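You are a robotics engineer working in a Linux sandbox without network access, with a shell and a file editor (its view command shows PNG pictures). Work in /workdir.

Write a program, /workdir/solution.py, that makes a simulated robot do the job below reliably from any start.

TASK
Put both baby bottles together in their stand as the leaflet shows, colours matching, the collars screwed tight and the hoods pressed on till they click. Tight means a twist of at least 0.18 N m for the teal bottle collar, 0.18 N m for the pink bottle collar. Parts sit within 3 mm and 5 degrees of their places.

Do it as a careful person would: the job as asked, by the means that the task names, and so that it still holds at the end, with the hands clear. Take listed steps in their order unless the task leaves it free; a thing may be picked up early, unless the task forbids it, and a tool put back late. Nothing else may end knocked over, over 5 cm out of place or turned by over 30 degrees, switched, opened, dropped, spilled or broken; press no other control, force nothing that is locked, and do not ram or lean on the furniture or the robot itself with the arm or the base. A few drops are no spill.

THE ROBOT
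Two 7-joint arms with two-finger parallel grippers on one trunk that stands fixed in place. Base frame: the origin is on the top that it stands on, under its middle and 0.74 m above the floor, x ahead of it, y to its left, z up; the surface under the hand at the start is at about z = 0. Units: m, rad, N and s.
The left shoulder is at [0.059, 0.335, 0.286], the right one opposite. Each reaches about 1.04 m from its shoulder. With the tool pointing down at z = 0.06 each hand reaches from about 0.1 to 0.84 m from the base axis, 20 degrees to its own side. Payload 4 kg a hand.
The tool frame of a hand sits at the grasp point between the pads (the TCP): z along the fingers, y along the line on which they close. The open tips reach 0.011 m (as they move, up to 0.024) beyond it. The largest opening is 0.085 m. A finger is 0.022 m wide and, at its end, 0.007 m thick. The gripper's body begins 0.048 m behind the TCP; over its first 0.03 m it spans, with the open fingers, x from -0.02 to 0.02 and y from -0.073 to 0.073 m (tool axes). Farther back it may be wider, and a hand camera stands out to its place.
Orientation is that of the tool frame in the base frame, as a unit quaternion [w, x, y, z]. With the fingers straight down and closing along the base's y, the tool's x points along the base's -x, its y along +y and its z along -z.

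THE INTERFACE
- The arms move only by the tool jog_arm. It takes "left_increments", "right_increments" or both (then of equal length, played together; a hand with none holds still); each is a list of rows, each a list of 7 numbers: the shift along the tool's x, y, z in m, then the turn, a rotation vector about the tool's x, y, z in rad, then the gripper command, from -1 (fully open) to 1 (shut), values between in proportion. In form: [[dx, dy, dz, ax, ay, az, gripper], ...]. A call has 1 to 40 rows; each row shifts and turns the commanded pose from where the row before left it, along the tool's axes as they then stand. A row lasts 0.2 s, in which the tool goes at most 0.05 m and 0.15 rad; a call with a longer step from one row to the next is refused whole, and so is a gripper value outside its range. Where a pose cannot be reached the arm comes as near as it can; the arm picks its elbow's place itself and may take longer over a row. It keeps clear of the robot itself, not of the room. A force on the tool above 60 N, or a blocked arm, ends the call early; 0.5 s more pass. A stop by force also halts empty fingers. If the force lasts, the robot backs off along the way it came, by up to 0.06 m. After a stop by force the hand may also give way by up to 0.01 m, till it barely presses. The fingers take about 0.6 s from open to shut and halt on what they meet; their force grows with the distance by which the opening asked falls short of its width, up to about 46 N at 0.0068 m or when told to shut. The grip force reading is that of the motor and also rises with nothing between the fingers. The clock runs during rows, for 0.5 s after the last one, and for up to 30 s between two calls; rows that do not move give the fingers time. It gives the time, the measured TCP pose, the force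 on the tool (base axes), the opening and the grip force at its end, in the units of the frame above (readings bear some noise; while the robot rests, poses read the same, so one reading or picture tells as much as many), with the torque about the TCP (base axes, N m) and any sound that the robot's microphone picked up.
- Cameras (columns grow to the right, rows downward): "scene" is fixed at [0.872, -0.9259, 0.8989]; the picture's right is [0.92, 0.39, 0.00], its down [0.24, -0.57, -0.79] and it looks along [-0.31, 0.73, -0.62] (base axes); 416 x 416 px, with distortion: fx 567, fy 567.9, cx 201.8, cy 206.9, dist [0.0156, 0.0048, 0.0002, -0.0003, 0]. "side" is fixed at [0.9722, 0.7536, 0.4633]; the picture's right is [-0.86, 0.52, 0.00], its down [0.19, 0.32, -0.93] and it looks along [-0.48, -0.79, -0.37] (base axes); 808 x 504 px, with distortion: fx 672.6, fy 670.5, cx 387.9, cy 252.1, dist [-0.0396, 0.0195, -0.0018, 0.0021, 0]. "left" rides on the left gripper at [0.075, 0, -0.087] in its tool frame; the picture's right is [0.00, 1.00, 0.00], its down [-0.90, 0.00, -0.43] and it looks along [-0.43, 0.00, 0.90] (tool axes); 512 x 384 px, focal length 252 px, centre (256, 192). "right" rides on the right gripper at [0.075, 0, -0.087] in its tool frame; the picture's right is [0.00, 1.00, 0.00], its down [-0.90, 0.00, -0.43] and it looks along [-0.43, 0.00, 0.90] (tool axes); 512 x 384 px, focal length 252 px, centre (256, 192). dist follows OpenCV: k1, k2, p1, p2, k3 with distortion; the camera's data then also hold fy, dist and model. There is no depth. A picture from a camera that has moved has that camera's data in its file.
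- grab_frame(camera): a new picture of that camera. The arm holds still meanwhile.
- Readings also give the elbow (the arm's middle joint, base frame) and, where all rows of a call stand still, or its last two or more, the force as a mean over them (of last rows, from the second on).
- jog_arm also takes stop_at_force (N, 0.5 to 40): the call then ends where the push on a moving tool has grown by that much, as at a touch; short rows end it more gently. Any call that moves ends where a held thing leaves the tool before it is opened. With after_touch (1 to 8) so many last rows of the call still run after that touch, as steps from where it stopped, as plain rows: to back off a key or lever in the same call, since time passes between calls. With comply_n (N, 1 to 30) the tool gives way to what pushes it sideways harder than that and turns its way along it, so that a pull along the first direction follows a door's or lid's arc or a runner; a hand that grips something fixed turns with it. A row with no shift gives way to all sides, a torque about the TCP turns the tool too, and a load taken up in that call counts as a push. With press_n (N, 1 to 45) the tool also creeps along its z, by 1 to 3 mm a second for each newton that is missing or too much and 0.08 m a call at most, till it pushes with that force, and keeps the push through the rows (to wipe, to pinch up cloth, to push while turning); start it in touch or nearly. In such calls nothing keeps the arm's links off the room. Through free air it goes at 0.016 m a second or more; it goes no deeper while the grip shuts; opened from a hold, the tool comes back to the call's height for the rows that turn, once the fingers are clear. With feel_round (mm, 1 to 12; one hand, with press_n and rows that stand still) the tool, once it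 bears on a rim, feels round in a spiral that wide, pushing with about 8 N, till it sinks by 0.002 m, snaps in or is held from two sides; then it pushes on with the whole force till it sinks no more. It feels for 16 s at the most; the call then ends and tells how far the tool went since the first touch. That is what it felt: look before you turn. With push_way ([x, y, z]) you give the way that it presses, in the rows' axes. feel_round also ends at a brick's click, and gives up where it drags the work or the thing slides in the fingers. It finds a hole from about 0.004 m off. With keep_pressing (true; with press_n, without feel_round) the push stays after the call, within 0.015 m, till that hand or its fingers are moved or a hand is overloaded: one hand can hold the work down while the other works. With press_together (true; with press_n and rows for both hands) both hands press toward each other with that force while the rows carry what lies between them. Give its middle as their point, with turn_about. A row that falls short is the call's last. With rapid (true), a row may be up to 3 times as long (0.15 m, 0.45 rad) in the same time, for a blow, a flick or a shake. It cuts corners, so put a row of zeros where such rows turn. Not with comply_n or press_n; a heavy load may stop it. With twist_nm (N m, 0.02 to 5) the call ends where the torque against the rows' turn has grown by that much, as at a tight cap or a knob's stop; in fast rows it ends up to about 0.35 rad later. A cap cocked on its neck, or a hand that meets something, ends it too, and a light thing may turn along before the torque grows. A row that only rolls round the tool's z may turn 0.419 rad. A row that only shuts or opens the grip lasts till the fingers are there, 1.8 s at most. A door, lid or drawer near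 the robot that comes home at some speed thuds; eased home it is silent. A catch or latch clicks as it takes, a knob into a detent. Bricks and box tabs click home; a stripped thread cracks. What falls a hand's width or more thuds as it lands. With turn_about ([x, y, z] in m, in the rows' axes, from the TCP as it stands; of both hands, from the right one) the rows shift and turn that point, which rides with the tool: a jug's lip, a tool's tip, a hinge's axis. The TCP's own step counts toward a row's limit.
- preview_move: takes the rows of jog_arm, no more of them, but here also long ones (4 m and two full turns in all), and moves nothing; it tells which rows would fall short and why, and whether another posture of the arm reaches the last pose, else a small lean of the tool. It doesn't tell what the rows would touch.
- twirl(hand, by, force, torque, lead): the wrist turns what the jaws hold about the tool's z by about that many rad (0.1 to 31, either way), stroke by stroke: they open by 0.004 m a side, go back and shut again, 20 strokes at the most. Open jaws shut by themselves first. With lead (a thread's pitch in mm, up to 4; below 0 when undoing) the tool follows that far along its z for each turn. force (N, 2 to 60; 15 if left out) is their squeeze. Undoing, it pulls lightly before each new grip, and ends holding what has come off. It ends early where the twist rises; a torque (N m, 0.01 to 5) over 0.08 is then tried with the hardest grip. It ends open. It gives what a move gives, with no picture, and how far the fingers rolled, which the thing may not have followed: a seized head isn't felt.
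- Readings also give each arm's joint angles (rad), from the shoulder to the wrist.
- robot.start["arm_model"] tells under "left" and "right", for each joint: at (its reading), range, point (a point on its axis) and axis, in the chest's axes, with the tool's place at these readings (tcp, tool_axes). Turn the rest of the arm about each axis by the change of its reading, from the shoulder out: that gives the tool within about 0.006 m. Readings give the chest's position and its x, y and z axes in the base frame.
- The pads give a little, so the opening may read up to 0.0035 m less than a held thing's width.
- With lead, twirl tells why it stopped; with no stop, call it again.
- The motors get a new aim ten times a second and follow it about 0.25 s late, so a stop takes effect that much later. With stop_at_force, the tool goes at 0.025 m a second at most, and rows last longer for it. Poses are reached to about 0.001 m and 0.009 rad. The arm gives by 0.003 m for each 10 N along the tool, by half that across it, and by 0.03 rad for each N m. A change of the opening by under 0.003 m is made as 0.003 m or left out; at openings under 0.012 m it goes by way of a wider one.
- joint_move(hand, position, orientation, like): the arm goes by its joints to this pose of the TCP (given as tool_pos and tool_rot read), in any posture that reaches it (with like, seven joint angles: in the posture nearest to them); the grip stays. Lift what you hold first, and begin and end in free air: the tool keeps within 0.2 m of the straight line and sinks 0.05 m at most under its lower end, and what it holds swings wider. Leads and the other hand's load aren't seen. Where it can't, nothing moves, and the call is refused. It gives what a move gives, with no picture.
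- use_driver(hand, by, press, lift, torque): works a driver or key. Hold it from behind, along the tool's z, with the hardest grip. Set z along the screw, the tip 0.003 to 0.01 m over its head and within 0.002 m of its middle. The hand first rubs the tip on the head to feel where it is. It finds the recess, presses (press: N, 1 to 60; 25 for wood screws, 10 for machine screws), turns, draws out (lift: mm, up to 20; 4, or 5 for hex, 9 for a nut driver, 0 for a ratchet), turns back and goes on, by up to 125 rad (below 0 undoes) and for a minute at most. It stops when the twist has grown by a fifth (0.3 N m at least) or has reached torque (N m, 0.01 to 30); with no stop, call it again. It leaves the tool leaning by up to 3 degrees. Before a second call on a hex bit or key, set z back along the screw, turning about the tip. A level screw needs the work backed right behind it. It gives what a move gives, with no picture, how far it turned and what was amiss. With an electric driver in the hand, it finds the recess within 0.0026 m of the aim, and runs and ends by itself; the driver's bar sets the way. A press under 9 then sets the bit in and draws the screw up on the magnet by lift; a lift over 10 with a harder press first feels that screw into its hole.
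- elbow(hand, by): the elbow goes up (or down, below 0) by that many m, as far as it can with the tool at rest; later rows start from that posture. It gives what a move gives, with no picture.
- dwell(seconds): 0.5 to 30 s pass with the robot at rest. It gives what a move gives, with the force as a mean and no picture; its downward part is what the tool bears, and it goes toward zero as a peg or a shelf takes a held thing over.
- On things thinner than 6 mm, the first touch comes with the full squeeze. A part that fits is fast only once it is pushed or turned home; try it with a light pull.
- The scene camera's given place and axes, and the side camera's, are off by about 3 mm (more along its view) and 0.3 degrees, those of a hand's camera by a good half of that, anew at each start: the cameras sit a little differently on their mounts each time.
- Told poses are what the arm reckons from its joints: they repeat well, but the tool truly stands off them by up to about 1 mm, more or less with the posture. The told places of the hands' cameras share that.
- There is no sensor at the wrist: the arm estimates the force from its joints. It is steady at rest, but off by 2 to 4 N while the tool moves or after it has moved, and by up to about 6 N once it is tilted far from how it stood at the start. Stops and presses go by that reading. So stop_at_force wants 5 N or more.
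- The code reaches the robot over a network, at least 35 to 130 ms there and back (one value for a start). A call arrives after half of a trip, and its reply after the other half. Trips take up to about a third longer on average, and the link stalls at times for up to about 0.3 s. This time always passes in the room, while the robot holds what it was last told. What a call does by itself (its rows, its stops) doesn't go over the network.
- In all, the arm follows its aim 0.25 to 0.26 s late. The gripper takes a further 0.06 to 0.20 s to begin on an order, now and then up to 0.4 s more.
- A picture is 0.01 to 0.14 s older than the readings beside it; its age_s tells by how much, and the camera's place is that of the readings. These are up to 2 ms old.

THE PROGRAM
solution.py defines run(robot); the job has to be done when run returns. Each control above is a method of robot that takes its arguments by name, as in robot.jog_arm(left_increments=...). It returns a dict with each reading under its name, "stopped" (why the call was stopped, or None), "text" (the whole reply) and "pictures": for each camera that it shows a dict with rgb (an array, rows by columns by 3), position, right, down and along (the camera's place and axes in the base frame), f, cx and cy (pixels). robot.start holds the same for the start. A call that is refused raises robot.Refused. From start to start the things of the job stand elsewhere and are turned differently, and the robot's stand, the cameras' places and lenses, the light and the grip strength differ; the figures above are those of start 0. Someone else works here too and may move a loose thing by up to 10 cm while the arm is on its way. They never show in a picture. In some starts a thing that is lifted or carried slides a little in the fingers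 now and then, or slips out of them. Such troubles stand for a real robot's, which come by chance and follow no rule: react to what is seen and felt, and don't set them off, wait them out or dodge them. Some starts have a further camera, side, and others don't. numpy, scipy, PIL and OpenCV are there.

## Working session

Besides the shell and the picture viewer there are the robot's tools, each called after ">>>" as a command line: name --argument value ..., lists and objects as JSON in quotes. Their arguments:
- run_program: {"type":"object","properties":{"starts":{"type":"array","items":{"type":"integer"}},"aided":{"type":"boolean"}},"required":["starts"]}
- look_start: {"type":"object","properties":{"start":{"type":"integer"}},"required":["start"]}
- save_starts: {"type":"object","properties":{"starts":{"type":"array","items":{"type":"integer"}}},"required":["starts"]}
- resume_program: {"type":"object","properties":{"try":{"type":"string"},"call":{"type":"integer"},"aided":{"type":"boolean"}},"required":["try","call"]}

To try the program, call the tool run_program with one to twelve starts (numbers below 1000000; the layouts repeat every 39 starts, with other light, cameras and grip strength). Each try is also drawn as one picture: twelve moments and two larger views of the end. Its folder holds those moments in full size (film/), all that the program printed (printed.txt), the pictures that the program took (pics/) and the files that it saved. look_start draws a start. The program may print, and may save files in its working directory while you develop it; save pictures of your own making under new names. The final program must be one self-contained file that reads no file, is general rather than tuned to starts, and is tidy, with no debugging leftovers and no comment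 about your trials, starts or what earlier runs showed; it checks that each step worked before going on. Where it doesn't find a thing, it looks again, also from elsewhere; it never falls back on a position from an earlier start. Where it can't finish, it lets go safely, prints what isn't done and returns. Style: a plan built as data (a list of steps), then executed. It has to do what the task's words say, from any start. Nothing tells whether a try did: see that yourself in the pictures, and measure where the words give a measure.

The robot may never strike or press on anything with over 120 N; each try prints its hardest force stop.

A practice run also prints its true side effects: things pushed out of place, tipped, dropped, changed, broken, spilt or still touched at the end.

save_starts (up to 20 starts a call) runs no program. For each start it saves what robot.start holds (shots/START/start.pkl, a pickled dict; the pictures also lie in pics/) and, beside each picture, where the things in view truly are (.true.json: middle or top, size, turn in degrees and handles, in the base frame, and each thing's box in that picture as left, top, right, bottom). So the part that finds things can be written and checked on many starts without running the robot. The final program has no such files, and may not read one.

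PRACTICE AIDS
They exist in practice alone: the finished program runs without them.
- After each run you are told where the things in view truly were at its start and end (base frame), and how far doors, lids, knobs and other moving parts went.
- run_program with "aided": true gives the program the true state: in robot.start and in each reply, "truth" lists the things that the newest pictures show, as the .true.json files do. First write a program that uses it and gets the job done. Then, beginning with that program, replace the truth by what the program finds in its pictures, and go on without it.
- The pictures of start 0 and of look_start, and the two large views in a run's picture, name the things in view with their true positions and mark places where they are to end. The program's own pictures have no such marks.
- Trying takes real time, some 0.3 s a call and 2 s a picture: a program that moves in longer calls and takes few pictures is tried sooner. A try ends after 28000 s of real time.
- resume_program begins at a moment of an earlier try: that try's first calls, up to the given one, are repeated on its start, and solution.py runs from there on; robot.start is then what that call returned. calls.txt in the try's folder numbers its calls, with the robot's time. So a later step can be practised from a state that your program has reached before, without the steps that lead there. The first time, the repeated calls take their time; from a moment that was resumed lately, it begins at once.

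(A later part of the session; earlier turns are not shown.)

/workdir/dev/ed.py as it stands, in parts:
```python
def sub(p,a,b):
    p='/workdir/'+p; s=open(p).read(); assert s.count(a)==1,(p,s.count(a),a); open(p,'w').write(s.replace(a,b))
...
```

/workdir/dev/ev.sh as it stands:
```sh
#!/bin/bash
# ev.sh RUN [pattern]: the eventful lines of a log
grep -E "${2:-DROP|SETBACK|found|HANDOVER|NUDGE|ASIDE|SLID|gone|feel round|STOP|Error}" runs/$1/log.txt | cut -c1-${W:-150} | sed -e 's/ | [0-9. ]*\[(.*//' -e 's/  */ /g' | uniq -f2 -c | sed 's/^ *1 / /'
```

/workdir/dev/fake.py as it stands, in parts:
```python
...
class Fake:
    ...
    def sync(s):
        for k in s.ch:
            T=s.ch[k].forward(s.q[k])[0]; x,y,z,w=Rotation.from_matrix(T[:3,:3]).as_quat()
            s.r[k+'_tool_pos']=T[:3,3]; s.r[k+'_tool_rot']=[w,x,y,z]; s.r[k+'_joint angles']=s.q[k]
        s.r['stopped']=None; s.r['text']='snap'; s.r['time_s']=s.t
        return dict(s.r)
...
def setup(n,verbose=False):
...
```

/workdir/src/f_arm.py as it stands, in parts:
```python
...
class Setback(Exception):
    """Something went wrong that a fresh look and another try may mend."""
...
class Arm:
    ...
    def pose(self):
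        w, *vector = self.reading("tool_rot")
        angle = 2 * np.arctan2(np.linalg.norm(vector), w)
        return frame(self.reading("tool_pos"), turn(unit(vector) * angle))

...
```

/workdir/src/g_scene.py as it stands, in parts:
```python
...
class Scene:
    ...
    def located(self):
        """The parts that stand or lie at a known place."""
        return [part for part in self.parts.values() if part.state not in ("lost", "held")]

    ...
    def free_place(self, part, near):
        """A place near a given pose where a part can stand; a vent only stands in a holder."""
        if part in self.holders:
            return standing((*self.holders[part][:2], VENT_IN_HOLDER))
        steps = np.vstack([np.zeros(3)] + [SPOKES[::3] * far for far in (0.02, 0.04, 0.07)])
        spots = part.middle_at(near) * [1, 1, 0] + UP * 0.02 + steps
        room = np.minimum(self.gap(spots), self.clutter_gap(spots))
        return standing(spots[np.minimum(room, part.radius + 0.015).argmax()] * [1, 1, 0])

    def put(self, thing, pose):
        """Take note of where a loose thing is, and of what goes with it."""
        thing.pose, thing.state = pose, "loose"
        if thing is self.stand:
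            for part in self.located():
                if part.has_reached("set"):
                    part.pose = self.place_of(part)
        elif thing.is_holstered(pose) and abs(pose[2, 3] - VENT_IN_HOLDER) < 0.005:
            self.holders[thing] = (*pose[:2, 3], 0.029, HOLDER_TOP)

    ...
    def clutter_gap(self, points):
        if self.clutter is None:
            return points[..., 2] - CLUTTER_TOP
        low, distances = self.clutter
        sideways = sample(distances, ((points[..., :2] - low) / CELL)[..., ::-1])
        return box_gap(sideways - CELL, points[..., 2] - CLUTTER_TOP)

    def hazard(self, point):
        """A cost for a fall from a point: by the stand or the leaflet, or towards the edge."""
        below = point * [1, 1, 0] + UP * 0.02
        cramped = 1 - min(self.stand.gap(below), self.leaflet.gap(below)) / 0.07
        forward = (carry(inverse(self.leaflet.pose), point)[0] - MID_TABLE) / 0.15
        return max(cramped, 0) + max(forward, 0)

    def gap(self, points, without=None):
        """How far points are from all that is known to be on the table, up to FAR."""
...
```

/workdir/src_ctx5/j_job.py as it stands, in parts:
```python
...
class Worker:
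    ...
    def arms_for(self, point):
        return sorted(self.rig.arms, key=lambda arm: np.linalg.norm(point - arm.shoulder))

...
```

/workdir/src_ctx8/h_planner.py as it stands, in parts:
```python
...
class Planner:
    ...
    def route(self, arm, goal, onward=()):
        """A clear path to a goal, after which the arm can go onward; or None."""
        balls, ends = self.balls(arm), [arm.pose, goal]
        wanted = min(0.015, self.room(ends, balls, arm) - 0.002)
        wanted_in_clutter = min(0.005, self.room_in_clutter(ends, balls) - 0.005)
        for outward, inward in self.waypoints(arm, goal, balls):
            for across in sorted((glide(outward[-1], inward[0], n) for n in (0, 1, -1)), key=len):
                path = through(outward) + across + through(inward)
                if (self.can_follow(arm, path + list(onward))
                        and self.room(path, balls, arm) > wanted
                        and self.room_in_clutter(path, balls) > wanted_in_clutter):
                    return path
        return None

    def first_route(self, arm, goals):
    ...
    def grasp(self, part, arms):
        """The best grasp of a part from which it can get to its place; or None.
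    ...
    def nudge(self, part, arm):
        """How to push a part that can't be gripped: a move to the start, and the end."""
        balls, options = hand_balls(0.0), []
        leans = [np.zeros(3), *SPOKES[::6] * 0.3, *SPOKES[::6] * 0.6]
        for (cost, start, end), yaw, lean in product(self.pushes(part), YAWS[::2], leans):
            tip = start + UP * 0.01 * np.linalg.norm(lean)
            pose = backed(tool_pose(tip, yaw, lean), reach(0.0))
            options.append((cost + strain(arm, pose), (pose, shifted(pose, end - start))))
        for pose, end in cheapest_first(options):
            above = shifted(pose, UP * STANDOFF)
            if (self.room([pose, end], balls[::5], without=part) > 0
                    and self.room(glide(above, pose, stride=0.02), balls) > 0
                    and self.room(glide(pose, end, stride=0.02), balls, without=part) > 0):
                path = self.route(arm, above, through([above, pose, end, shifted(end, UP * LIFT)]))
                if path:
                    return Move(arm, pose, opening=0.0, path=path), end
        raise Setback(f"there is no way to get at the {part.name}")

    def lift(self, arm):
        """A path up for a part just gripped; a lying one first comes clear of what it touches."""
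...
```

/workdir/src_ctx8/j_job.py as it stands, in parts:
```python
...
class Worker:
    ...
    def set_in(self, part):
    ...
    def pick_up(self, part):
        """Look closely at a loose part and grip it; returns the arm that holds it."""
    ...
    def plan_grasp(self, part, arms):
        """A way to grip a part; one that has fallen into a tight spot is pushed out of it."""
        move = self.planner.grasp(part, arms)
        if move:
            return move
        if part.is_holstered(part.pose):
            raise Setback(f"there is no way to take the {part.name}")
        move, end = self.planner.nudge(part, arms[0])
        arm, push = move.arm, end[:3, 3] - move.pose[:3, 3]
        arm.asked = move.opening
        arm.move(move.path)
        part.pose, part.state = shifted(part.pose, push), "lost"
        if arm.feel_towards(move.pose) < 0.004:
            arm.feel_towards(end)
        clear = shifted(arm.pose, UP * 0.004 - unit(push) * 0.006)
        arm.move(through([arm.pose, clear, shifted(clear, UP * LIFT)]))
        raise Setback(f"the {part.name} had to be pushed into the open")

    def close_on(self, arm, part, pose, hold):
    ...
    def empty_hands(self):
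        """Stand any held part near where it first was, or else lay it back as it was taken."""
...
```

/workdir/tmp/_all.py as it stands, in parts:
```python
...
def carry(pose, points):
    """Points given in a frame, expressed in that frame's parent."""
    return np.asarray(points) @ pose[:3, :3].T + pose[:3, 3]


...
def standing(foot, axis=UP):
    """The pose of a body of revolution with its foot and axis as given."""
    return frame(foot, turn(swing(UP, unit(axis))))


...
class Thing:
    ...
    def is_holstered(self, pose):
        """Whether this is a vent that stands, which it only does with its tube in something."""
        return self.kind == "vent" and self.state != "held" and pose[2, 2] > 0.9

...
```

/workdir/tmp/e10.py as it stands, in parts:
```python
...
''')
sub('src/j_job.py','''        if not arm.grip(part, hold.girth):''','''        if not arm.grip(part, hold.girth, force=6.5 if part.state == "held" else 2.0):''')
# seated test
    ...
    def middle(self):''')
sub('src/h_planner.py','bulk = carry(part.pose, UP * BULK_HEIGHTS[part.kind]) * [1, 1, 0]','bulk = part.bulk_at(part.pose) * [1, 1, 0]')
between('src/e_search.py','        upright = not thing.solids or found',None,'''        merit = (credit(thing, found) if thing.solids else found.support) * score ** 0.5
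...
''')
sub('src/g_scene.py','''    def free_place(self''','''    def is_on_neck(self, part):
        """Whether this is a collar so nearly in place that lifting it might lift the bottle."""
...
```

```bash
cd /workdir && grep -nE "#(2[6-9][0-9]|3[0-9][0-9]|4[0-2][0-9]) " runs/038_start5066/log.txt | cut -d: -f2- | cut -c1-190 | grep -v confirm | head -70; echo; grep -E "#([2-9][0-9]|100) " runs/038_start5067/log.txt | cut -c1-160 | head -24; echo; grep -E "#(8[0-9]|9[0-9]|1[01][0-9]) " runs/038_start5066/log.txt | cut -c1-200
```

```text
 403.7 #263   track True 0 ghosts
 403.7 #263   found loose [0.628 0.127 0.03 ] err -0.7 0.1 -0.0 tilt 0/0
 403.7 #263   grasp op 20 left yaw -152 lean 0 rows 4 girth 0.032 slant 0
 408.4 #267   grasp op 20 left yaw -151 lean 0 rows 4 girth 0.032 slant 0
 416.1 #271   feel short 0.3 F [-2.8 -0.3  1.8]
 418.8 #274    HEARD ['heard: thud']
 418.8 #274    STOP stopped in row 11 (left hand): the held thing left the tool; the commanded pose is now the measured one
 423.4 #276   grip False 0.0173 0.1
 423.4 #276 SETBACK the pink nipple slipped out of the fingers | 0.39 0.24 0.79 [(0.0173, 0.1), (0.0608, 0.3)]
 428.7 #281 SET_IN pink nipple lost
 428.7 #281   find pink nipple
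 437.8 #289   seat False 0.01 0.02 2 fit err -23.3 -80.3 115.3 tilt 6/111 off [ 0.1  5.5 -0.7]
 449.2 #297   track True 0 ghosts
 449.2 #297   found loose [0.586 0.029 0.012] err -0.3 0.8 0.4 tilt 111/111
 449.2 #297   grasp op 20 left yaw -121 lean 9 rows 9 girth 0.041 slant 120
 455.2 #301   grasp op 20 left yaw -121 lean 9 rows 4 girth 0.041 slant 120
 463.0 #305   feel short 1.4 F [-2.7 -1.5  0.4]
 472.5 #313   seat True 0.95 0.94 128 fit err 0.1 0.6 0.1 tilt 1/0 off [ 0.2 -0.6  0.6]
 472.5 #313   HANDOVER left
 472.5 #314    HEARD ['heard: thud']
 472.5 #314    STOP stopped in row 17 (left hand): the held thing left the tool; the commanded pose is now the measured one
 476.6 #314   grip False 0.0259 0.1
 476.6 #314 SETBACK the pink nipple slipped out of the fingers | 0.99 0.95 0.94 [(0.0259, 0.1), (0.0709, 0.0)]
 481.8 #319 SET_IN pink nipple lost
 481.8 #319   find pink nipple
 486.7 #321   square left [-0.6  0.2 -0.4  1.5  0.1  1.4 -0.1] [-0.5  0.2 -0.2  1.5  0.   1.4 -0. ]
 495.6 #329   seat False 0.07 0.08 3 fit err 33.4 200.5 97.8 tilt 9/0 off [-2.6  0.4 -0.2]
 506.9 #337   track True 0 ghosts
 506.9 #337   found loose [ 0.446 -0.238  0.022] err -0.2 -0.4 0.8 tilt 110/111
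 506.9 #337   grasp op 20 right yaw 174 lean 19 rows 12 girth 0.041 slant 120
 512.2 #341   grasp op 20 right yaw 171 lean 24 rows 6 girth 0.041 slant 120
 518.5 #345   feel short 0.5 F [0.6 0.5 0.5]
 523.8 #349   HANDOVER right
 538.6 #356   feel short 1.0 F [-2.1 -0.6  2. ]
 538.6 #357    STOP stopped in row 1 (left hand): the held thing left the tool; the commanded pose is now the measured one
 540.9 #358   grip True 0.0263 18.4
 548.2 #362    HEARD ['heard: thud']
 548.2 #362    STOP stopped in row 7 (left hand): the held thing left the tool; the commanded pose is now the measured one
 552.2 #363   grip False 0.0166 0.0
 552.2 #363 SETBACK the pink nipple slipped out of the fingers | 0.83 0.83 0.85 [(0.0166, 0.0), (0.0608, 0.1)]
 557.8 #368 SET_IN pink nipple lost
 557.8 #368   find pink nipple
 564.7 #370   square left [ 0.2  0.3  0.8  1.5 -0.2  1.4  0.2] [-0.5  0.2 -0.2  1.5  0.   1.4 -0. ]
 573.6 #378   seat False 0.06 0.07 4 fit err 30.4 198.7 98.9 tilt 7/0 off [-5.6 -1.5  0.8]
 586.3 #386   track True 0 ghosts
 586.3 #386   found loose [ 0.365 -0.149  0.012] err -0.6 -1.3 0.2 tilt 111/111
 586.3 #386   grasp op 20 right yaw -165 lean 10 rows 18 girth 0.041 slant 120
 593.0 #390   grasp op 20 right yaw -161 lean 9 rows 3 girth 0.041 slant 120
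 599.8 #394   feel short 0.3 F [-0.5  0.1  1.9]
 604.7 #398   HANDOVER right
 627.3 #405   feel short 0.7 F [-2.4  1.2  0.8]
 627.3 #406    STOP stopped in row 1 (right hand): the held thing left the tool; the commanded pose is now the measured one
 630.5 #408   grip True 0.0263 30.7
 642.2 #412   square right [-1.1  0.4 -1.2  1.5  0.4  1.5 -0.4] [-0.5  0.2 -0.2  1.5  0.   1.4 -0. ]
 651.8 #416   stack [-0.4 -0.7 -0. ] 0.73 err -0.4 0.2 -0.5 tilt 0/0
 660.1 #418   lower left slant 0
 663.8 #420   feel short 2.8 F [-2.5 -0.7  2.4] foot z 106.7
 669.3 #426   seat True 0.88 0.87 110 fit err -0.2 0.2 0.3 tilt 0/0 off [-0.9 -1.1  0.3]
 669.3 #426 SET_IN teal nipple loose
 674.5 #428   square left [-0.8  0.3 -0.7  1.5  0.2  1.4 -0.2] [-0.5  0.2 -0.2  1.5  0.   1.4 -0. ]
 674.5 #428   grasp op 20 right yaw -165 lean 0 rows 8 girth 0.032 slant 0

  25.1 #20   confirm pink bottle 2 err 1.3 -0.4 0.2 tilt 0/0 0.77 0.75
  25.1 #20   grasp op 20 left yaw 168 lean 0 rows 3 girth 0.052 slant 0
  27.2 #22   confirm pink bottle 3 err 1.3 -0.5 0.2 tilt 0/0 0.74 0.68
  31.5 #24   feel short 0.6 F [-0.4 -2.7  0.8]
  34.3 #26   DROP pink bottle slow at [0.458 0.125 0.151] v [ 0.1   -0.005  0.034]
  34.3 #27    HEARD ['heard: thud']
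  37.3 #28   grip False 0.0316 0.0
  37.3 #28 SETBACK the pink bottle slipped out of the fingers | 0.74 0.74 0.68 [(0.0316, 0.0), (0.0853, 0.1)]
  42.6 #33 SET_IN pink bottle lost
  42.6 #33   find pink bottle
  52.4 #41   seat False 0.01 0.02 3 fit err 45.4 -115.2 -1.9 tilt 5/0 off [ 0.2 -3.4 -0.2]
  64.5 #49   track False 1 ghosts
  85.5 #64   track False 1 ghosts
 127.8 #79   track False 1 ghosts
 127.8 #79 SETBACK the pink bottle is nowhere to be seen | 0.14 0.11 0.11 [(0.0595, 0.0), (0.0853, 0.0)]
 160.9 #83 SET_IN pink bottle lost
 160.9 #83   find pink bottle
 173.5 #92   seat False 0.01 0.02 2 fit err -0.6 -148.0 -1.4 tilt 11/0 off [-0.8  1.7  0.2]
 185.2 #100   track True 0 ghosts
 185.2 #100   found loose [0.518 0.164 0.058] err 1.2 -0.4 0.3 tilt 0/0
 185.2 #100   grasp op 20 left yaw -164 lean 0 rows 3 girth 0.052 slant 0

 109.8 #81   confirm teal bottle 3 err -0.5 -0.5 -0.3 tilt 0/0 0.70 0.70
 113.8 #83   feel short 0.5 F [ 0.1 -0.6  2.3]
 123.3 #89   in hand 2 err -0.3 -0.3 -0.5 tilt 0/0 unmoved 0.58 best 0.59 of 45 err 0.2 0.3 -0.3 tilt 0/0 w 0.0515 gf 38.8
 123.3 #89   confirm stand 2 err -0.6 -0.2 0.0 tilt 0/0 0.83 0.96
 123.3 #89   stack [0. 0. 0.] 0.96
 131.0 #91   lower right slant 0
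 135.1 #93   feel short 9.4 F [-0.3  0.   1.9] foot z 13.6
 152.3 #94   press 10 z 87.2 F [-8.1  2.2  9.5] T [0.18 0.17 0.32] w 0.05 j7 0.27 
 153.0 #95   feel round: foot z 13.8 [-2.9  1.5  1.8]
 154.2 #96 SETBACK the teal bottle doesn't go in | 0.83 0.83 0.96 [(0.0824, 0.0), (0.05, 38.8)]
 158.3 #100   ASIDE right
 161.5 #101   lower right slant 0
 165.5 #104   feel short 18.8 F [-0.4  0.   0.7] foot z 15.8
 167.8 #106 SET_IN teal bottle loose
 167.8 #106   grasp op 20 right yaw -120 lean 0 rows 1 girth 0.052 slant 0
 171.5 #110   confirm teal bottle 2 err -1.0 -0.2 -0.3 tilt 0/0 0.69 0.62
 171.5 #110   grasp op 20 right yaw -120 lean 0 rows 3 girth 0.052 slant 0
 173.3 #112   confirm teal bottle 3 err -1.1 -0.1 -0.3 tilt 0/0 0.70 0.70
 177.3 #114   feel short 0.9 F [-0.6  0.5  2.1]
```

```bash
cd /workdir && cat tmp/seq.py; python3 tmp/seq.py 038_start5068 275 284 tmp/s1.png; cat dev/noway.py; ls runs/038_start5068
```

```text
"""seq.py RUN first_call last_call: hand pictures between two calls, with the tool's place"""
import sys,glob,json,cv2,numpy as np
run,a,b=sys.argv[1],int(sys.argv[2]),int(sys.argv[3])
calls=[l.split() for l in open(f'/workdir/runs/{run}/calls.txt')]
g=[int(c[0]) for c in calls if c[3]=='grab_frame']
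fs=[f for f in sorted(glob.glob(f'/workdir/runs/{run}/pics/*.png'),key=lambda f:int(f.split('/')[-1].split('_')[0])) if '/000_' not in f]
ims=[]
for c,f in zip(g,fs):
    if a<=c<=b:
        p=json.load(open(f[:-3]+'json')); im=cv2.resize(cv2.imread(f),(384,288))
        cv2.putText(im,f"#{c} {np.round(p['position'],2)}",(4,16),0,.5,(0,255,255),1); ims.append(im)
ims=ims[:9]; ims+=[ims[0]*0]*(-len(ims)%3)
cv2.imwrite(sys.argv[4],np.vstack([np.hstack(ims[i:i+3]) for i in range(0,len(ims),3)]))
from dev.lab import *
import pickle
def world(run,state,scene_run):
    st=pk(f'/workdir/runs/{run}/{state}'); 
    class R: start=st
    w=Worker(R); d=pk(f'/workdir/runs/{scene_run}/views.pkl')['views']
    rec=d[11]; sc=w.scene
    for t in [sc.stand,sc.leaflet,*sc.parts.values()]:
        p,s=rec['things'][t.name]
        if p is not None: sc.put(t,p)
    return w
if __name__=='__main__':
    w=world('032_start2062','state.pkl','031_start2062'); P=w.planner; L,R=w.rig.arms
    b=w.scene.parts['bottle','pink']; b.state='held'; L.asked=.072
    w.scene.clutter=(np.array([0,-.7]),np.full((200,280),1,np.float32))
    print(L.chain.limits.T, L.chain.slack(L.joints))
    balls=P.balls(L)
    spots=[np.array([a,.46,.34]) for a in(.44,.3)]
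    for spot,yaw in product(spots,(0,1,-1,2,-2,np.pi)):
        goal=tool_pose(spot,easy_yaw(L,spot)+yaw); out=[]
        ends=[L.pose,goal]; wanted=min(.015,P.room(ends,balls,L)-.002)
        for o,i in P.waypoints(L,goal,balls):
            for across in sorted((glide(o[-1],i[0],n) for n in(0,1,-1)),key=len):
                path=through(o)+across+through(i); tr=L.chain.follow(L.joints,path)
                if tr is None:
                    k=next(k for k in range(1,len(path)+1) if L.chain.follow(L.joints,path[:k]) is None)
                    q=L.chain.follow(L.joints,path[:k-1]); q=q[-1] if q else L.joints
                    out.append(f'j{L.chain.slack(q).argmin()+1}@{k}')
                else: out.append(('L' if not P.can_follow(L,path) else '')+'%.0f'%(1e3*(P.room(path,balls,L)-wanted)))
        print(spot[0],round(yaw,1),'%.0f'%(wanted*1e3),*out[::3],'|',*out[1::3])
calls.txt
film
film.png
log.txt
noway_284.pkl
noway_289.pkl
noway_293.pkl
noway_297.pkl
noway_301.pkl
noway_305.pkl
noway_309.pkl
noway_313.pkl
noway_317.pkl
pics
printed.txt
solution.py
views.pkl
```

View /workdir/tmp/s1.png

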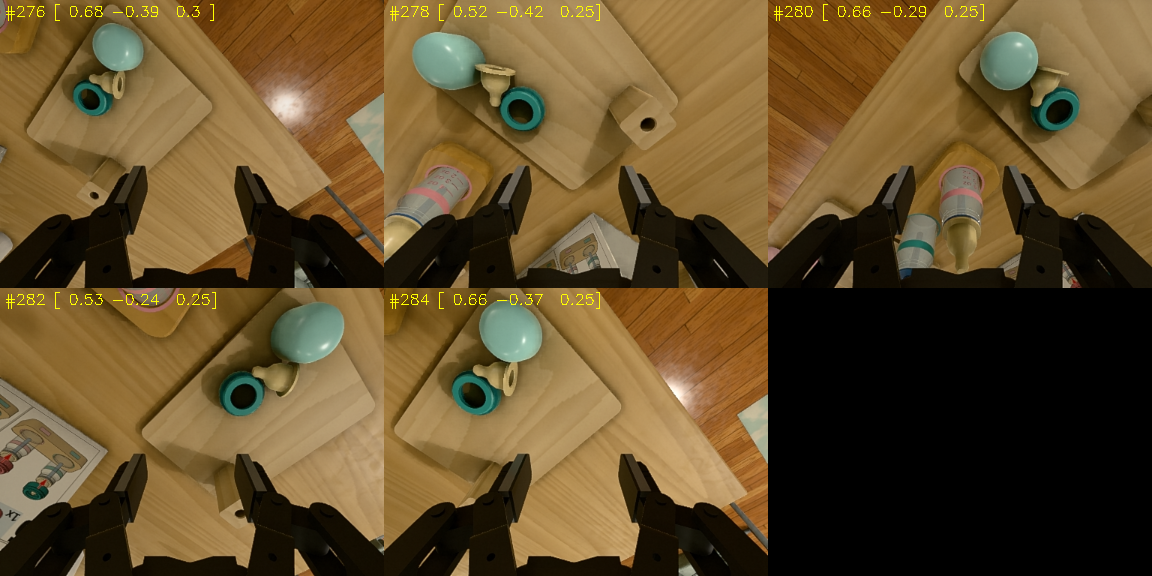

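```bash
cd /workdir && python3 - <<'E'
import sys; sys.path.insert(0,'dev')
from ed import sub
sub('src/j_job.py','''        """A way to grip a part; one that has fallen into a tight spot is pushed out of it."""
        move = self.planner.grasp(part, arms)
        if move:
            return move
        if part.is_holstered(part.pose):
            raise Setback(f"there is no way to take the {part.name}")
        move, end = self.planner.nudge(part, arms[0])
        arm, push = move.arm, end[:3, 3] - move.pose[:3, 3]
''','''        """A way to grip a part; if it is in a tight spot, room is made for the next try."""
        move = self.planner.grasp(part, arms)
        if move:
            return move
        nudge = None if part.is_holstered(part.pose) else self.planner.nudge(part, arms[0])
        if nudge:
            self.push_out(part, *nudge)
        else:
            self.move_neighbour(part)
        raise Setback(f"there was no room to grip the {part.name}")

    def move_neighbour(self, part):
        """Take up the nearest loose part that can be gripped, and stand it a little way off."""
        for other in self.scene.neighbours(part):
            if self.planner.grasp(other, self.rig.arms_for(other.middle)):
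                arm = self.pick_up(other)
                arm.move(self.planner.lift(arm))
                self.empty_hands()
                break

    @staticmethod
    def push_out(part, move, end):
        """Push a part into the open with a fingertip."""
        arm, push = move.arm, end[:3, 3] - move.pose[:3, 3]
''')
sub('src/j_job.py','''        raise Setback(f"the {part.name} had to be pushed into the open")
''','')
sub('src/h_planner.py','''        """How to push a part that can't be gripped: a move to the start, and the end."""''','''        """How to push a part that can't be gripped: a move to the start, and the end; or None."""''')
sub('src/h_planner.py','''        raise Setback(f"there is no way to get at the {part.name}")
''','''        return None
''')
sub('src/g_scene.py','''        room = np.minimum(self.gap(spots), self.clutter_gap(spots))
        return standing(spots[np.minimum(room, part.radius + 0.015).argmax()] * [1, 1, 0])
''','''        room = np.minimum(self.gap(spots), self.clutter_gap(spots))
        costs = [self.hazard(spot) + 6 * np.linalg.norm(step) for spot, step in zip(spots, steps)]
        return standing(spots[np.argmax(100 * room - costs)] * [1, 1, 0])

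    def neighbours(self, part):
        """The loose parts that may be in the way of fingers round a part, the nearest first."""
        body = carry(part.pose, np.vstack(part.solids))
        gaps = {other: other.gap(body).min() for other in self.located()
                if other is not part and other.state == "loose"
                and not other.is_holstered(other.pose)}
        return sorted((other for other in gaps if gaps[other] < 0.035), key=gaps.get)
''')
E
cat > dev/wedged.py <<'E'
from dev.fake import *
def restore(run,f,n):
    d=pk(f'/workdir/runs/{run}/{f}'); r,w=setup(n); sc=w.scene
    for t in [sc.stand,sc.leaflet,*sc.parts.values()]: t.pose,t.state=d['things'][t.name]
    sc.clutter=d['clutter']
    for k in r.q: r.q[k]=np.array(d['reply'][k+'_joint angles'])
    w.rig.reply=r.sync(); return r,w
if __name__=='__main__':
    r,w=restore('038_start5068','noway_284.pkl',37); sc=w.scene; t=sc.parts['nipple','teal']
    for k in range(3):
        t0=time.time(); print([p.name for p in sc.neighbours(t)],{p.name:p.middle for p in sc.located() if p.hue=='teal' and p.state=='loose'})
        try: w.set_in(t); print('set',w.notes); break
        except Setback as x: print(x,'%.0f s'%(time.time()-t0))
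E
python3 -m dev.wedged
```

```text
['teal hood', 'teal collar'] {'teal nipple': array([ 0.568, -0.329,  0.028]), 'teal collar': array([ 0.53 , -0.327,  0.019]), 'teal hood': array([ 0.616, -0.319,  0.034])}
there was no room to grip the teal nipple 8 s
['teal collar', 'teal hood'] {'teal nipple': array([ 0.568, -0.329,  0.028]), 'teal collar': array([ 0.53 , -0.327,  0.019]), 'teal hood': array([ 0.616, -0.279,  0.022])}
set []
```

```bash
cd /workdir && sed -n 95,180p src/e_search.py && python3 tmp/seq.py 038_start5067 34 50 tmp/s1.png
```

```text
        sideways = np.linalg.norm(cells[..., :2] - other.middle[:2], axis=-1)
        if other.kind == thing.kind and other is not thing:
            free &= sideways > 1.2 * thing.radius
        elif other.radius > 0.025 and other is not thing:
            free &= ((sideways > other.radius + 0.4 * thing.radius)
                     | (cells[..., 2] > other.middle[2] + other.height / 2 - 0.02))
    for pose in resting_poses(thing, len(free) > 1):
        scores = np.float32(free)
        for colour, inside, outside in probes(thing, pose):
            here, around = (volume.mean_share(colour, points, len(free))
                            for points in (inside, outside))
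            optional = colour != thing.colour and bool(thing.solids)
            scores *= np.maximum(here - 0.7 * around, 0) + 0.08 * optional
        for _ in range(3):
            z, x, y = np.unravel_index(scores.argmax(), scores.shape)
            found.append((scores[z, x, y], shifted(pose, volume.cells[z, x, y])))
            scores[:, max(x - 8, 0):x + 9, max(y - 8, 0):y + 9] = 0
    kept, axis = [], 2 if thing.solids else 0
    for score, pose in sorted(found, key=lambda entry: -entry[0]):
        near = [other for _, other in kept
                if np.linalg.norm(thing.middle_at(pose) - thing.middle_at(other)) < 0.04]
        alike = any(angle_between(pose[:3, axis], other[:3, axis]) < 0.55 for other in near)
        if score > 0 and len(kept) < count and len(near) < 4 and not alike:
            kept.append((score, pose))
    return kept


def grounded(thing, pose):
    """The nearest pose in which a part truly rests, and how freely it may leave that pose."""
    if not thing.solids:
        return frame(pose[:3, 3] * [1, 1, 0], turn(turn_vector(pose[:3, :3]) * UP)), LEVEL
    floors = np.array([VENT_IN_HOLDER] if thing.is_holstered(pose) else [0, BOARD_TOP])
    if thing.lowest_at(pose) > floors.max() + 0.01:
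        return pose, FREE
    spread, axis = RESTING, pose[:3, 2]
    if thing.is_holstered(pose) or abs(axis[2]) > np.cos(np.radians(4)):
        axis = UP * np.sign(axis[2])
        pose, spread = standing(thing.middle_at(pose) - axis * thing.height / 2, axis), LEVEL
    return shifted(pose, UP * min(floors - thing.lowest_at(pose), key=abs)), spread


def rest(thing, start, views, others=()):
    """Fit a thing that lies or stands about, on the table unless it is clearly propped up."""
    loose = fit(thing, start, views, FREE if thing.solids else LEVEL, others)
    pose, spread = grounded(thing, loose.pose)
    lying = fit(thing, pose, views, spread, others, spans=(4, 3, 3))
    sunken = thing.solids and thing.lowest_at(loose.pose) < -0.004
    return loose if loose.support > lying.support + 0.15 and not sunken else lying


def credit(part, found):
    """A fit's support, less a doubt for a pose that the part can't keep by itself."""
    tilt = np.degrees(angle_between(found.pose[:3, 2], UP))
    lean = min(abs(tilt - steady) for steady in STEADY_TILTS[part.kind])
    floor = VENT_IN_HOLDER if part.is_holstered(found.pose) else BOARD_TOP
    aloft = part.lowest_at(found.pose) > floor + 0.005
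    return found.support - 0.1 * aloft - np.interp(lean, (0, 28, 40), (0, 0.04, 0.12))


def refit(thing, start, views, others):
    """Fit a thing where it rests; a small part that fits badly is tried every way up."""
    best = rest(thing, start, views, others)
    if thing.solids and thing.kind != "bottle" and credit(thing, best) < 0.78:
        bulk, height = thing.bulk_at(best.pose), BULK_HEIGHTS[thing.kind]
        rivals = [rest(thing, standing(bulk - axis * height, axis), views, others)
                  for axis in ALL_WAYS]
        rival = max(rivals, key=lambda found: credit(thing, found) * (found.points > 25))
        if credit(thing, rival) > credit(thing, best) + 0.04:
            return rival
    return best


def search(thing, volume, others, perches):
    """The best fit of a thing with its underside in one of some cells, or None."""
    best, best_merit = None, 0
    for score, pose in guesses(thing, volume, 12, others, perches):
        if 0.8 * score ** 0.5 < best_merit:
            break
        found = rest(thing, pose, volume.views, others)
        merit = (credit(thing, found) if thing.solids else found.support) * score ** 0.5
        mistaken = any(thing.is_mistaken_for(other, found.pose) for other in others)
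        if found.support > 0.35 and found.points > 25 and merit > best_merit and not mistaken:
            best, best_merit = found, merit
    return best
```

View /workdir/tmp/s1.png

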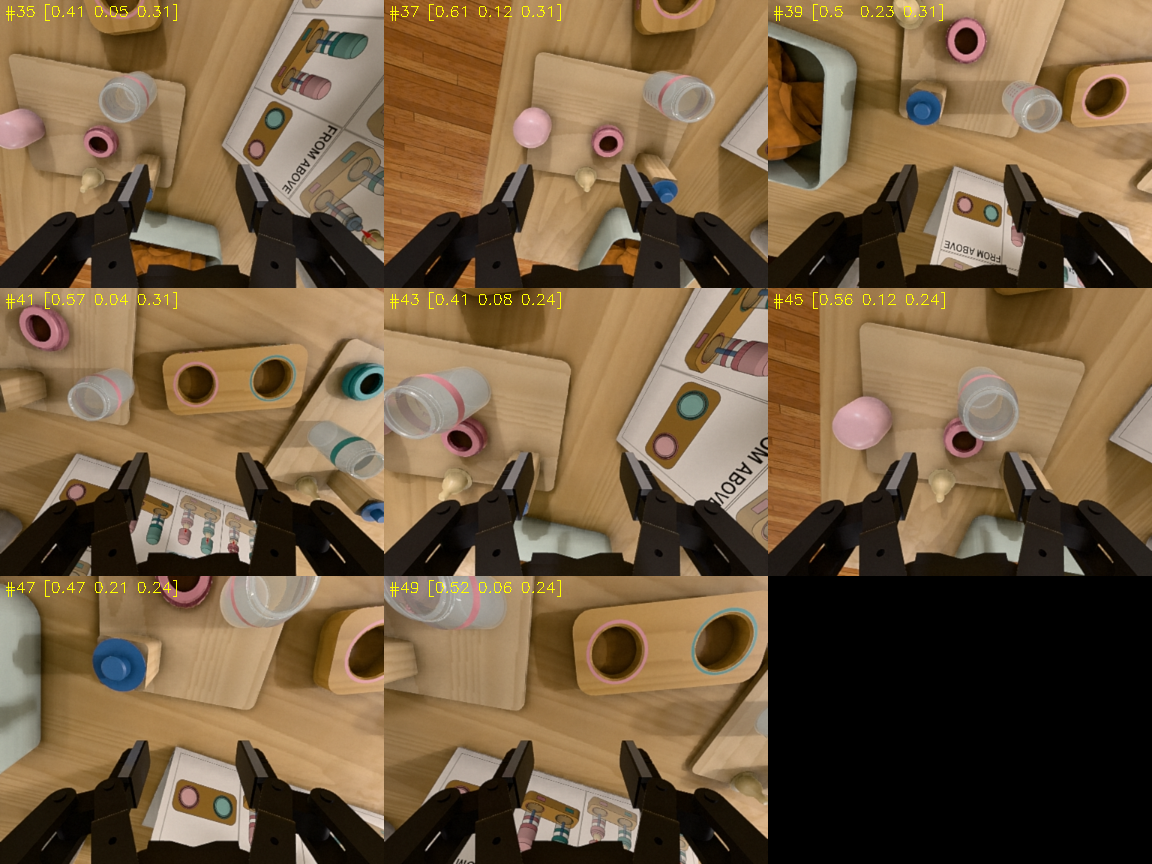

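```bash
cd /workdir && for s in 5057 5061 5068 5031 5058 5062 5064 5065; do echo == $s; grep -E -A1 "HANDOVER|ASIDE" runs/038_start$s/log.txt | grep -E "in hand|ASIDE" | cut -c1-200; done; echo; dev/ev.sh 038_start5057 | sed -n 8,30p
```

```text
== 5057
  97.5 #63   in hand 2 err 0.7 1.1 -0.2 tilt 45/45 unmoved 0.48 best 0.68 of 45 err 0.7 1.1 -0.2 tilt 45/45 w 0.0524 gf 49.3 SLID [-1.2  1.9 -3.1] 3 deg
 102.1 #67   ASIDE left
 149.1 #86   in hand 2 err 0.2 1.5 0.4 tilt 45/46 unmoved 0.50 best 0.59 of 45 err 0.1 1.1 -0.4 tilt 46/46 w 0.0504 gf 49.9
 299.2 #181   in hand 2 err 0.0 -1.1 -0.8 tilt 46/45 unmoved 0.92 best 0.93 of 1 err 0.2 -0.5 -0.3 tilt 47/45 w 0.038 gf 7.4
 946.7 #554   in hand 2 err -0.1 -0.7 -1.0 tilt 81/81 unmoved 0.67 best 0.73 of 18 err 0.3 -0.8 0.1 tilt 83/81 w 0.054 gf 49.1
== 5061
  95.3 #64   in hand 2 err -0.3 -0.0 1.6 tilt 48/48 unmoved 0.50 best 0.66 of 45 err -0.3 -0.0 1.6 tilt 48/48 w 0.0513 gf 37.8 SLID [ 0.8 -0.2  0.4] 2 deg
 100.3 #68   ASIDE left
 144.4 #87   in hand 2 err 0.9 -0.1 0.9 tilt 47/48 unmoved 0.44 best 0.65 of 45 err 0.9 -0.1 0.9 tilt 47/48 w 0.0513 gf 37.8 SLID [ 1.1 -0.7  1.1] 2 deg
 164.9 #96   in hand 2 err 0.2 0.6 0.7 tilt 47/48 unmoved 0.62 best 0.63 of 45 err 0.3 0.3 0.6 tilt 48/48 w 0.0513 gf 37.7
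 337.6 #192   in hand 2 err 0.7 -0.3 -1.7 tilt 29/29 unmoved 0.56 best 0.77 of 1 err 0.7 -1.3 0.5 tilt 29/29 w 0.0099 gf 27.2
== 5068
 108.2 #67   in hand 2 err 0.3 -1.8 -1.4 tilt 47/48 unmoved 0.34 best 0.52 of 45 err 0.3 -1.8 -1.4 tilt 47/48 w 0.0503 gf 50.4 SLID [ 1.6 -1.2  3.4] 2 deg
 112.8 #71   ASIDE left
 160.7 #90   in hand 2 err -0.1 2.1 0.9 tilt 46/48 unmoved 0.37 best 0.47 of 45 err 0.2 0.1 1.9 tilt 47/48 w 0.0503 gf 50.5
== 5031
 139.2 #89   in hand 2 err -0.6 -1.8 0.2 tilt 47/48 unmoved 0.52 best 0.62 of 45 err -0.1 -1.0 0.1 tilt 48/48 w 0.0516 gf 40.0
== 5058
  94.0 #64   in hand 2 err 0.1 0.5 -0.8 tilt 59/61 unmoved 0.48 best 0.59 of 45 err -0.4 0.5 0.2 tilt 61/61 w 0.052 gf 44.7
 324.8 #188   in hand 2 err 0.6 -1.0 0.5 tilt 29/29 unmoved 0.82 best 0.80 of 1 err 0.6 -0.4 1.8 tilt 30/29 w 0.01 gf 22.7
 968.9 #550   in hand 2 err 0.7 0.1 0.1 tilt 94/94 unmoved 0.43 best 0.54 of 36 err 0.7 -1.3 0.5 tilt 95/94 w 0.0495 gf 20.5
== 5062
 157.6 #90   in hand 2 err 0.8 1.1 -0.0 tilt 44/45 unmoved 0.58 best 0.66 of 45 err 0.6 0.6 -0.4 tilt 45/45 w 0.0505 gf 37.3
 346.4 #187   in hand 2 err 0.2 -0.3 -1.6 tilt 44/43 unmoved 0.62 best 0.70 of 45 err 0.2 -0.6 -1.5 tilt 43/43 w 0.0096 gf 28.0
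1046.2 #567   in hand 2 err 0.4 0.2 -0.2 tilt 81/81 unmoved 0.60 best 0.62 of 36 err 0.6 1.2 -0.4 tilt 83/81 w 0.0499 gf 16.7
== 5064
 137.8 #89   in hand 2 err 0.6 1.2 0.2 tilt 44/45 unmoved 0.61 best 0.73 of 45 err 0.2 -1.4 -0.8 tilt 45/45 w 0.0504 gf 46.4
 299.0 #183   in hand 2 err 0.4 0.4 0.2 tilt 68/66 unmoved 0.66 best 0.87 of 1 err 0.2 -0.1 0.0 tilt 66/66 w 0.0096 gf 32.4
== 5065
  42.5 #30   in hand 2 err 0.8 1.5 0.3 tilt 46/47 unmoved 0.53 best 0.59 of 45 err 1.1 0.6 0.8 tilt 47/47 w 0.0504 gf 44.0
 122.0 #76   in hand 2 err -0.9 1.1 0.6 tilt 46/47 unmoved 0.48 best 0.58 of 45 err -1.0 0.4 -0.4 tilt 48/47 w 0.0517 gf 44.0
 337.2 #197   in hand 2 err -1.0 0.5 0.6 tilt 44/44 unmoved 0.74 best 0.76 of 1 err -0.5 -0.1 1.2 tilt 44/44 w 0.0097 gf 30.6

  139.3 #82 HANDOVER left
  245.4 #143 DROP pink vent fast at [0.45 0.203 0.158] v [ 0.035 -0.192 0.006]
  249.7 #146 SETBACK the pink vent slipped out of the fingers
  275.1 #167 found loose [0.373 0.1 0.014] err 1.4 0.5 -0.2 tilt 77/77
  288.1 #177 HANDOVER left
  461.3 #270 DROP teal nipple fast at [ 0.529 -0.181 0.186] v [ 0.032 0.18 -0.049]
  465.8 #274 SETBACK the teal nipple slipped out of the fingers
  532.3 #319 found loose [ 0.581 -0.119 0.016] err 0.6 1.6 -0.4 tilt 99/99
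  551.5 #330 SETBACK the fingers met no teal nipple
  551.5 #331 STOP stopped in row 1 (right hand): the held thing left the tool; the commanded pose is now the measured one
  562.5 #339 NUDGE right [ 0.536 -0.155 0.038] [ 0.638 -0.118 0.038] [34.377 -0. 0. ]
  579.5 #344 SETBACK the teal nipple had to be pushed into the open
  607.0 #365 found loose [ 0.608 -0.101 0.013] err 0.1 1.9 0.5 tilt 111/111
  607.0 #365 NUDGE right [ 0.572 -0.141 0.038] [ 0.655 -0.071 0.038] [17.189 -0. 0. ]
  627.3 #370 SETBACK the teal nipple had to be pushed into the open
  654.7 #391 found loose [ 0.656 -0.072 0.013] err 0.7 1.9 0.6 tilt 110/111
  673.7 #405 HANDOVER right
  883.5 #513 DROP teal collar slow at [ 0.48 -0.129 0.158] v [-0.027 0.093 0.023]
  887.9 #515 SETBACK the teal collar slipped out of the fingers
  914.3 #536 found loose [ 0.504 -0.141 0.011] err 0.4 0.6 -0.0 tilt 180/180
  933.1 #550 HANDOVER right
 1100.5 #634 DROP pink hood slow at [0.498 0.13 0.15 ] v [-0.054 -0.008 0.062]
 1104.5 #637 SETBACK the pink hood slipped out of the fingers
```

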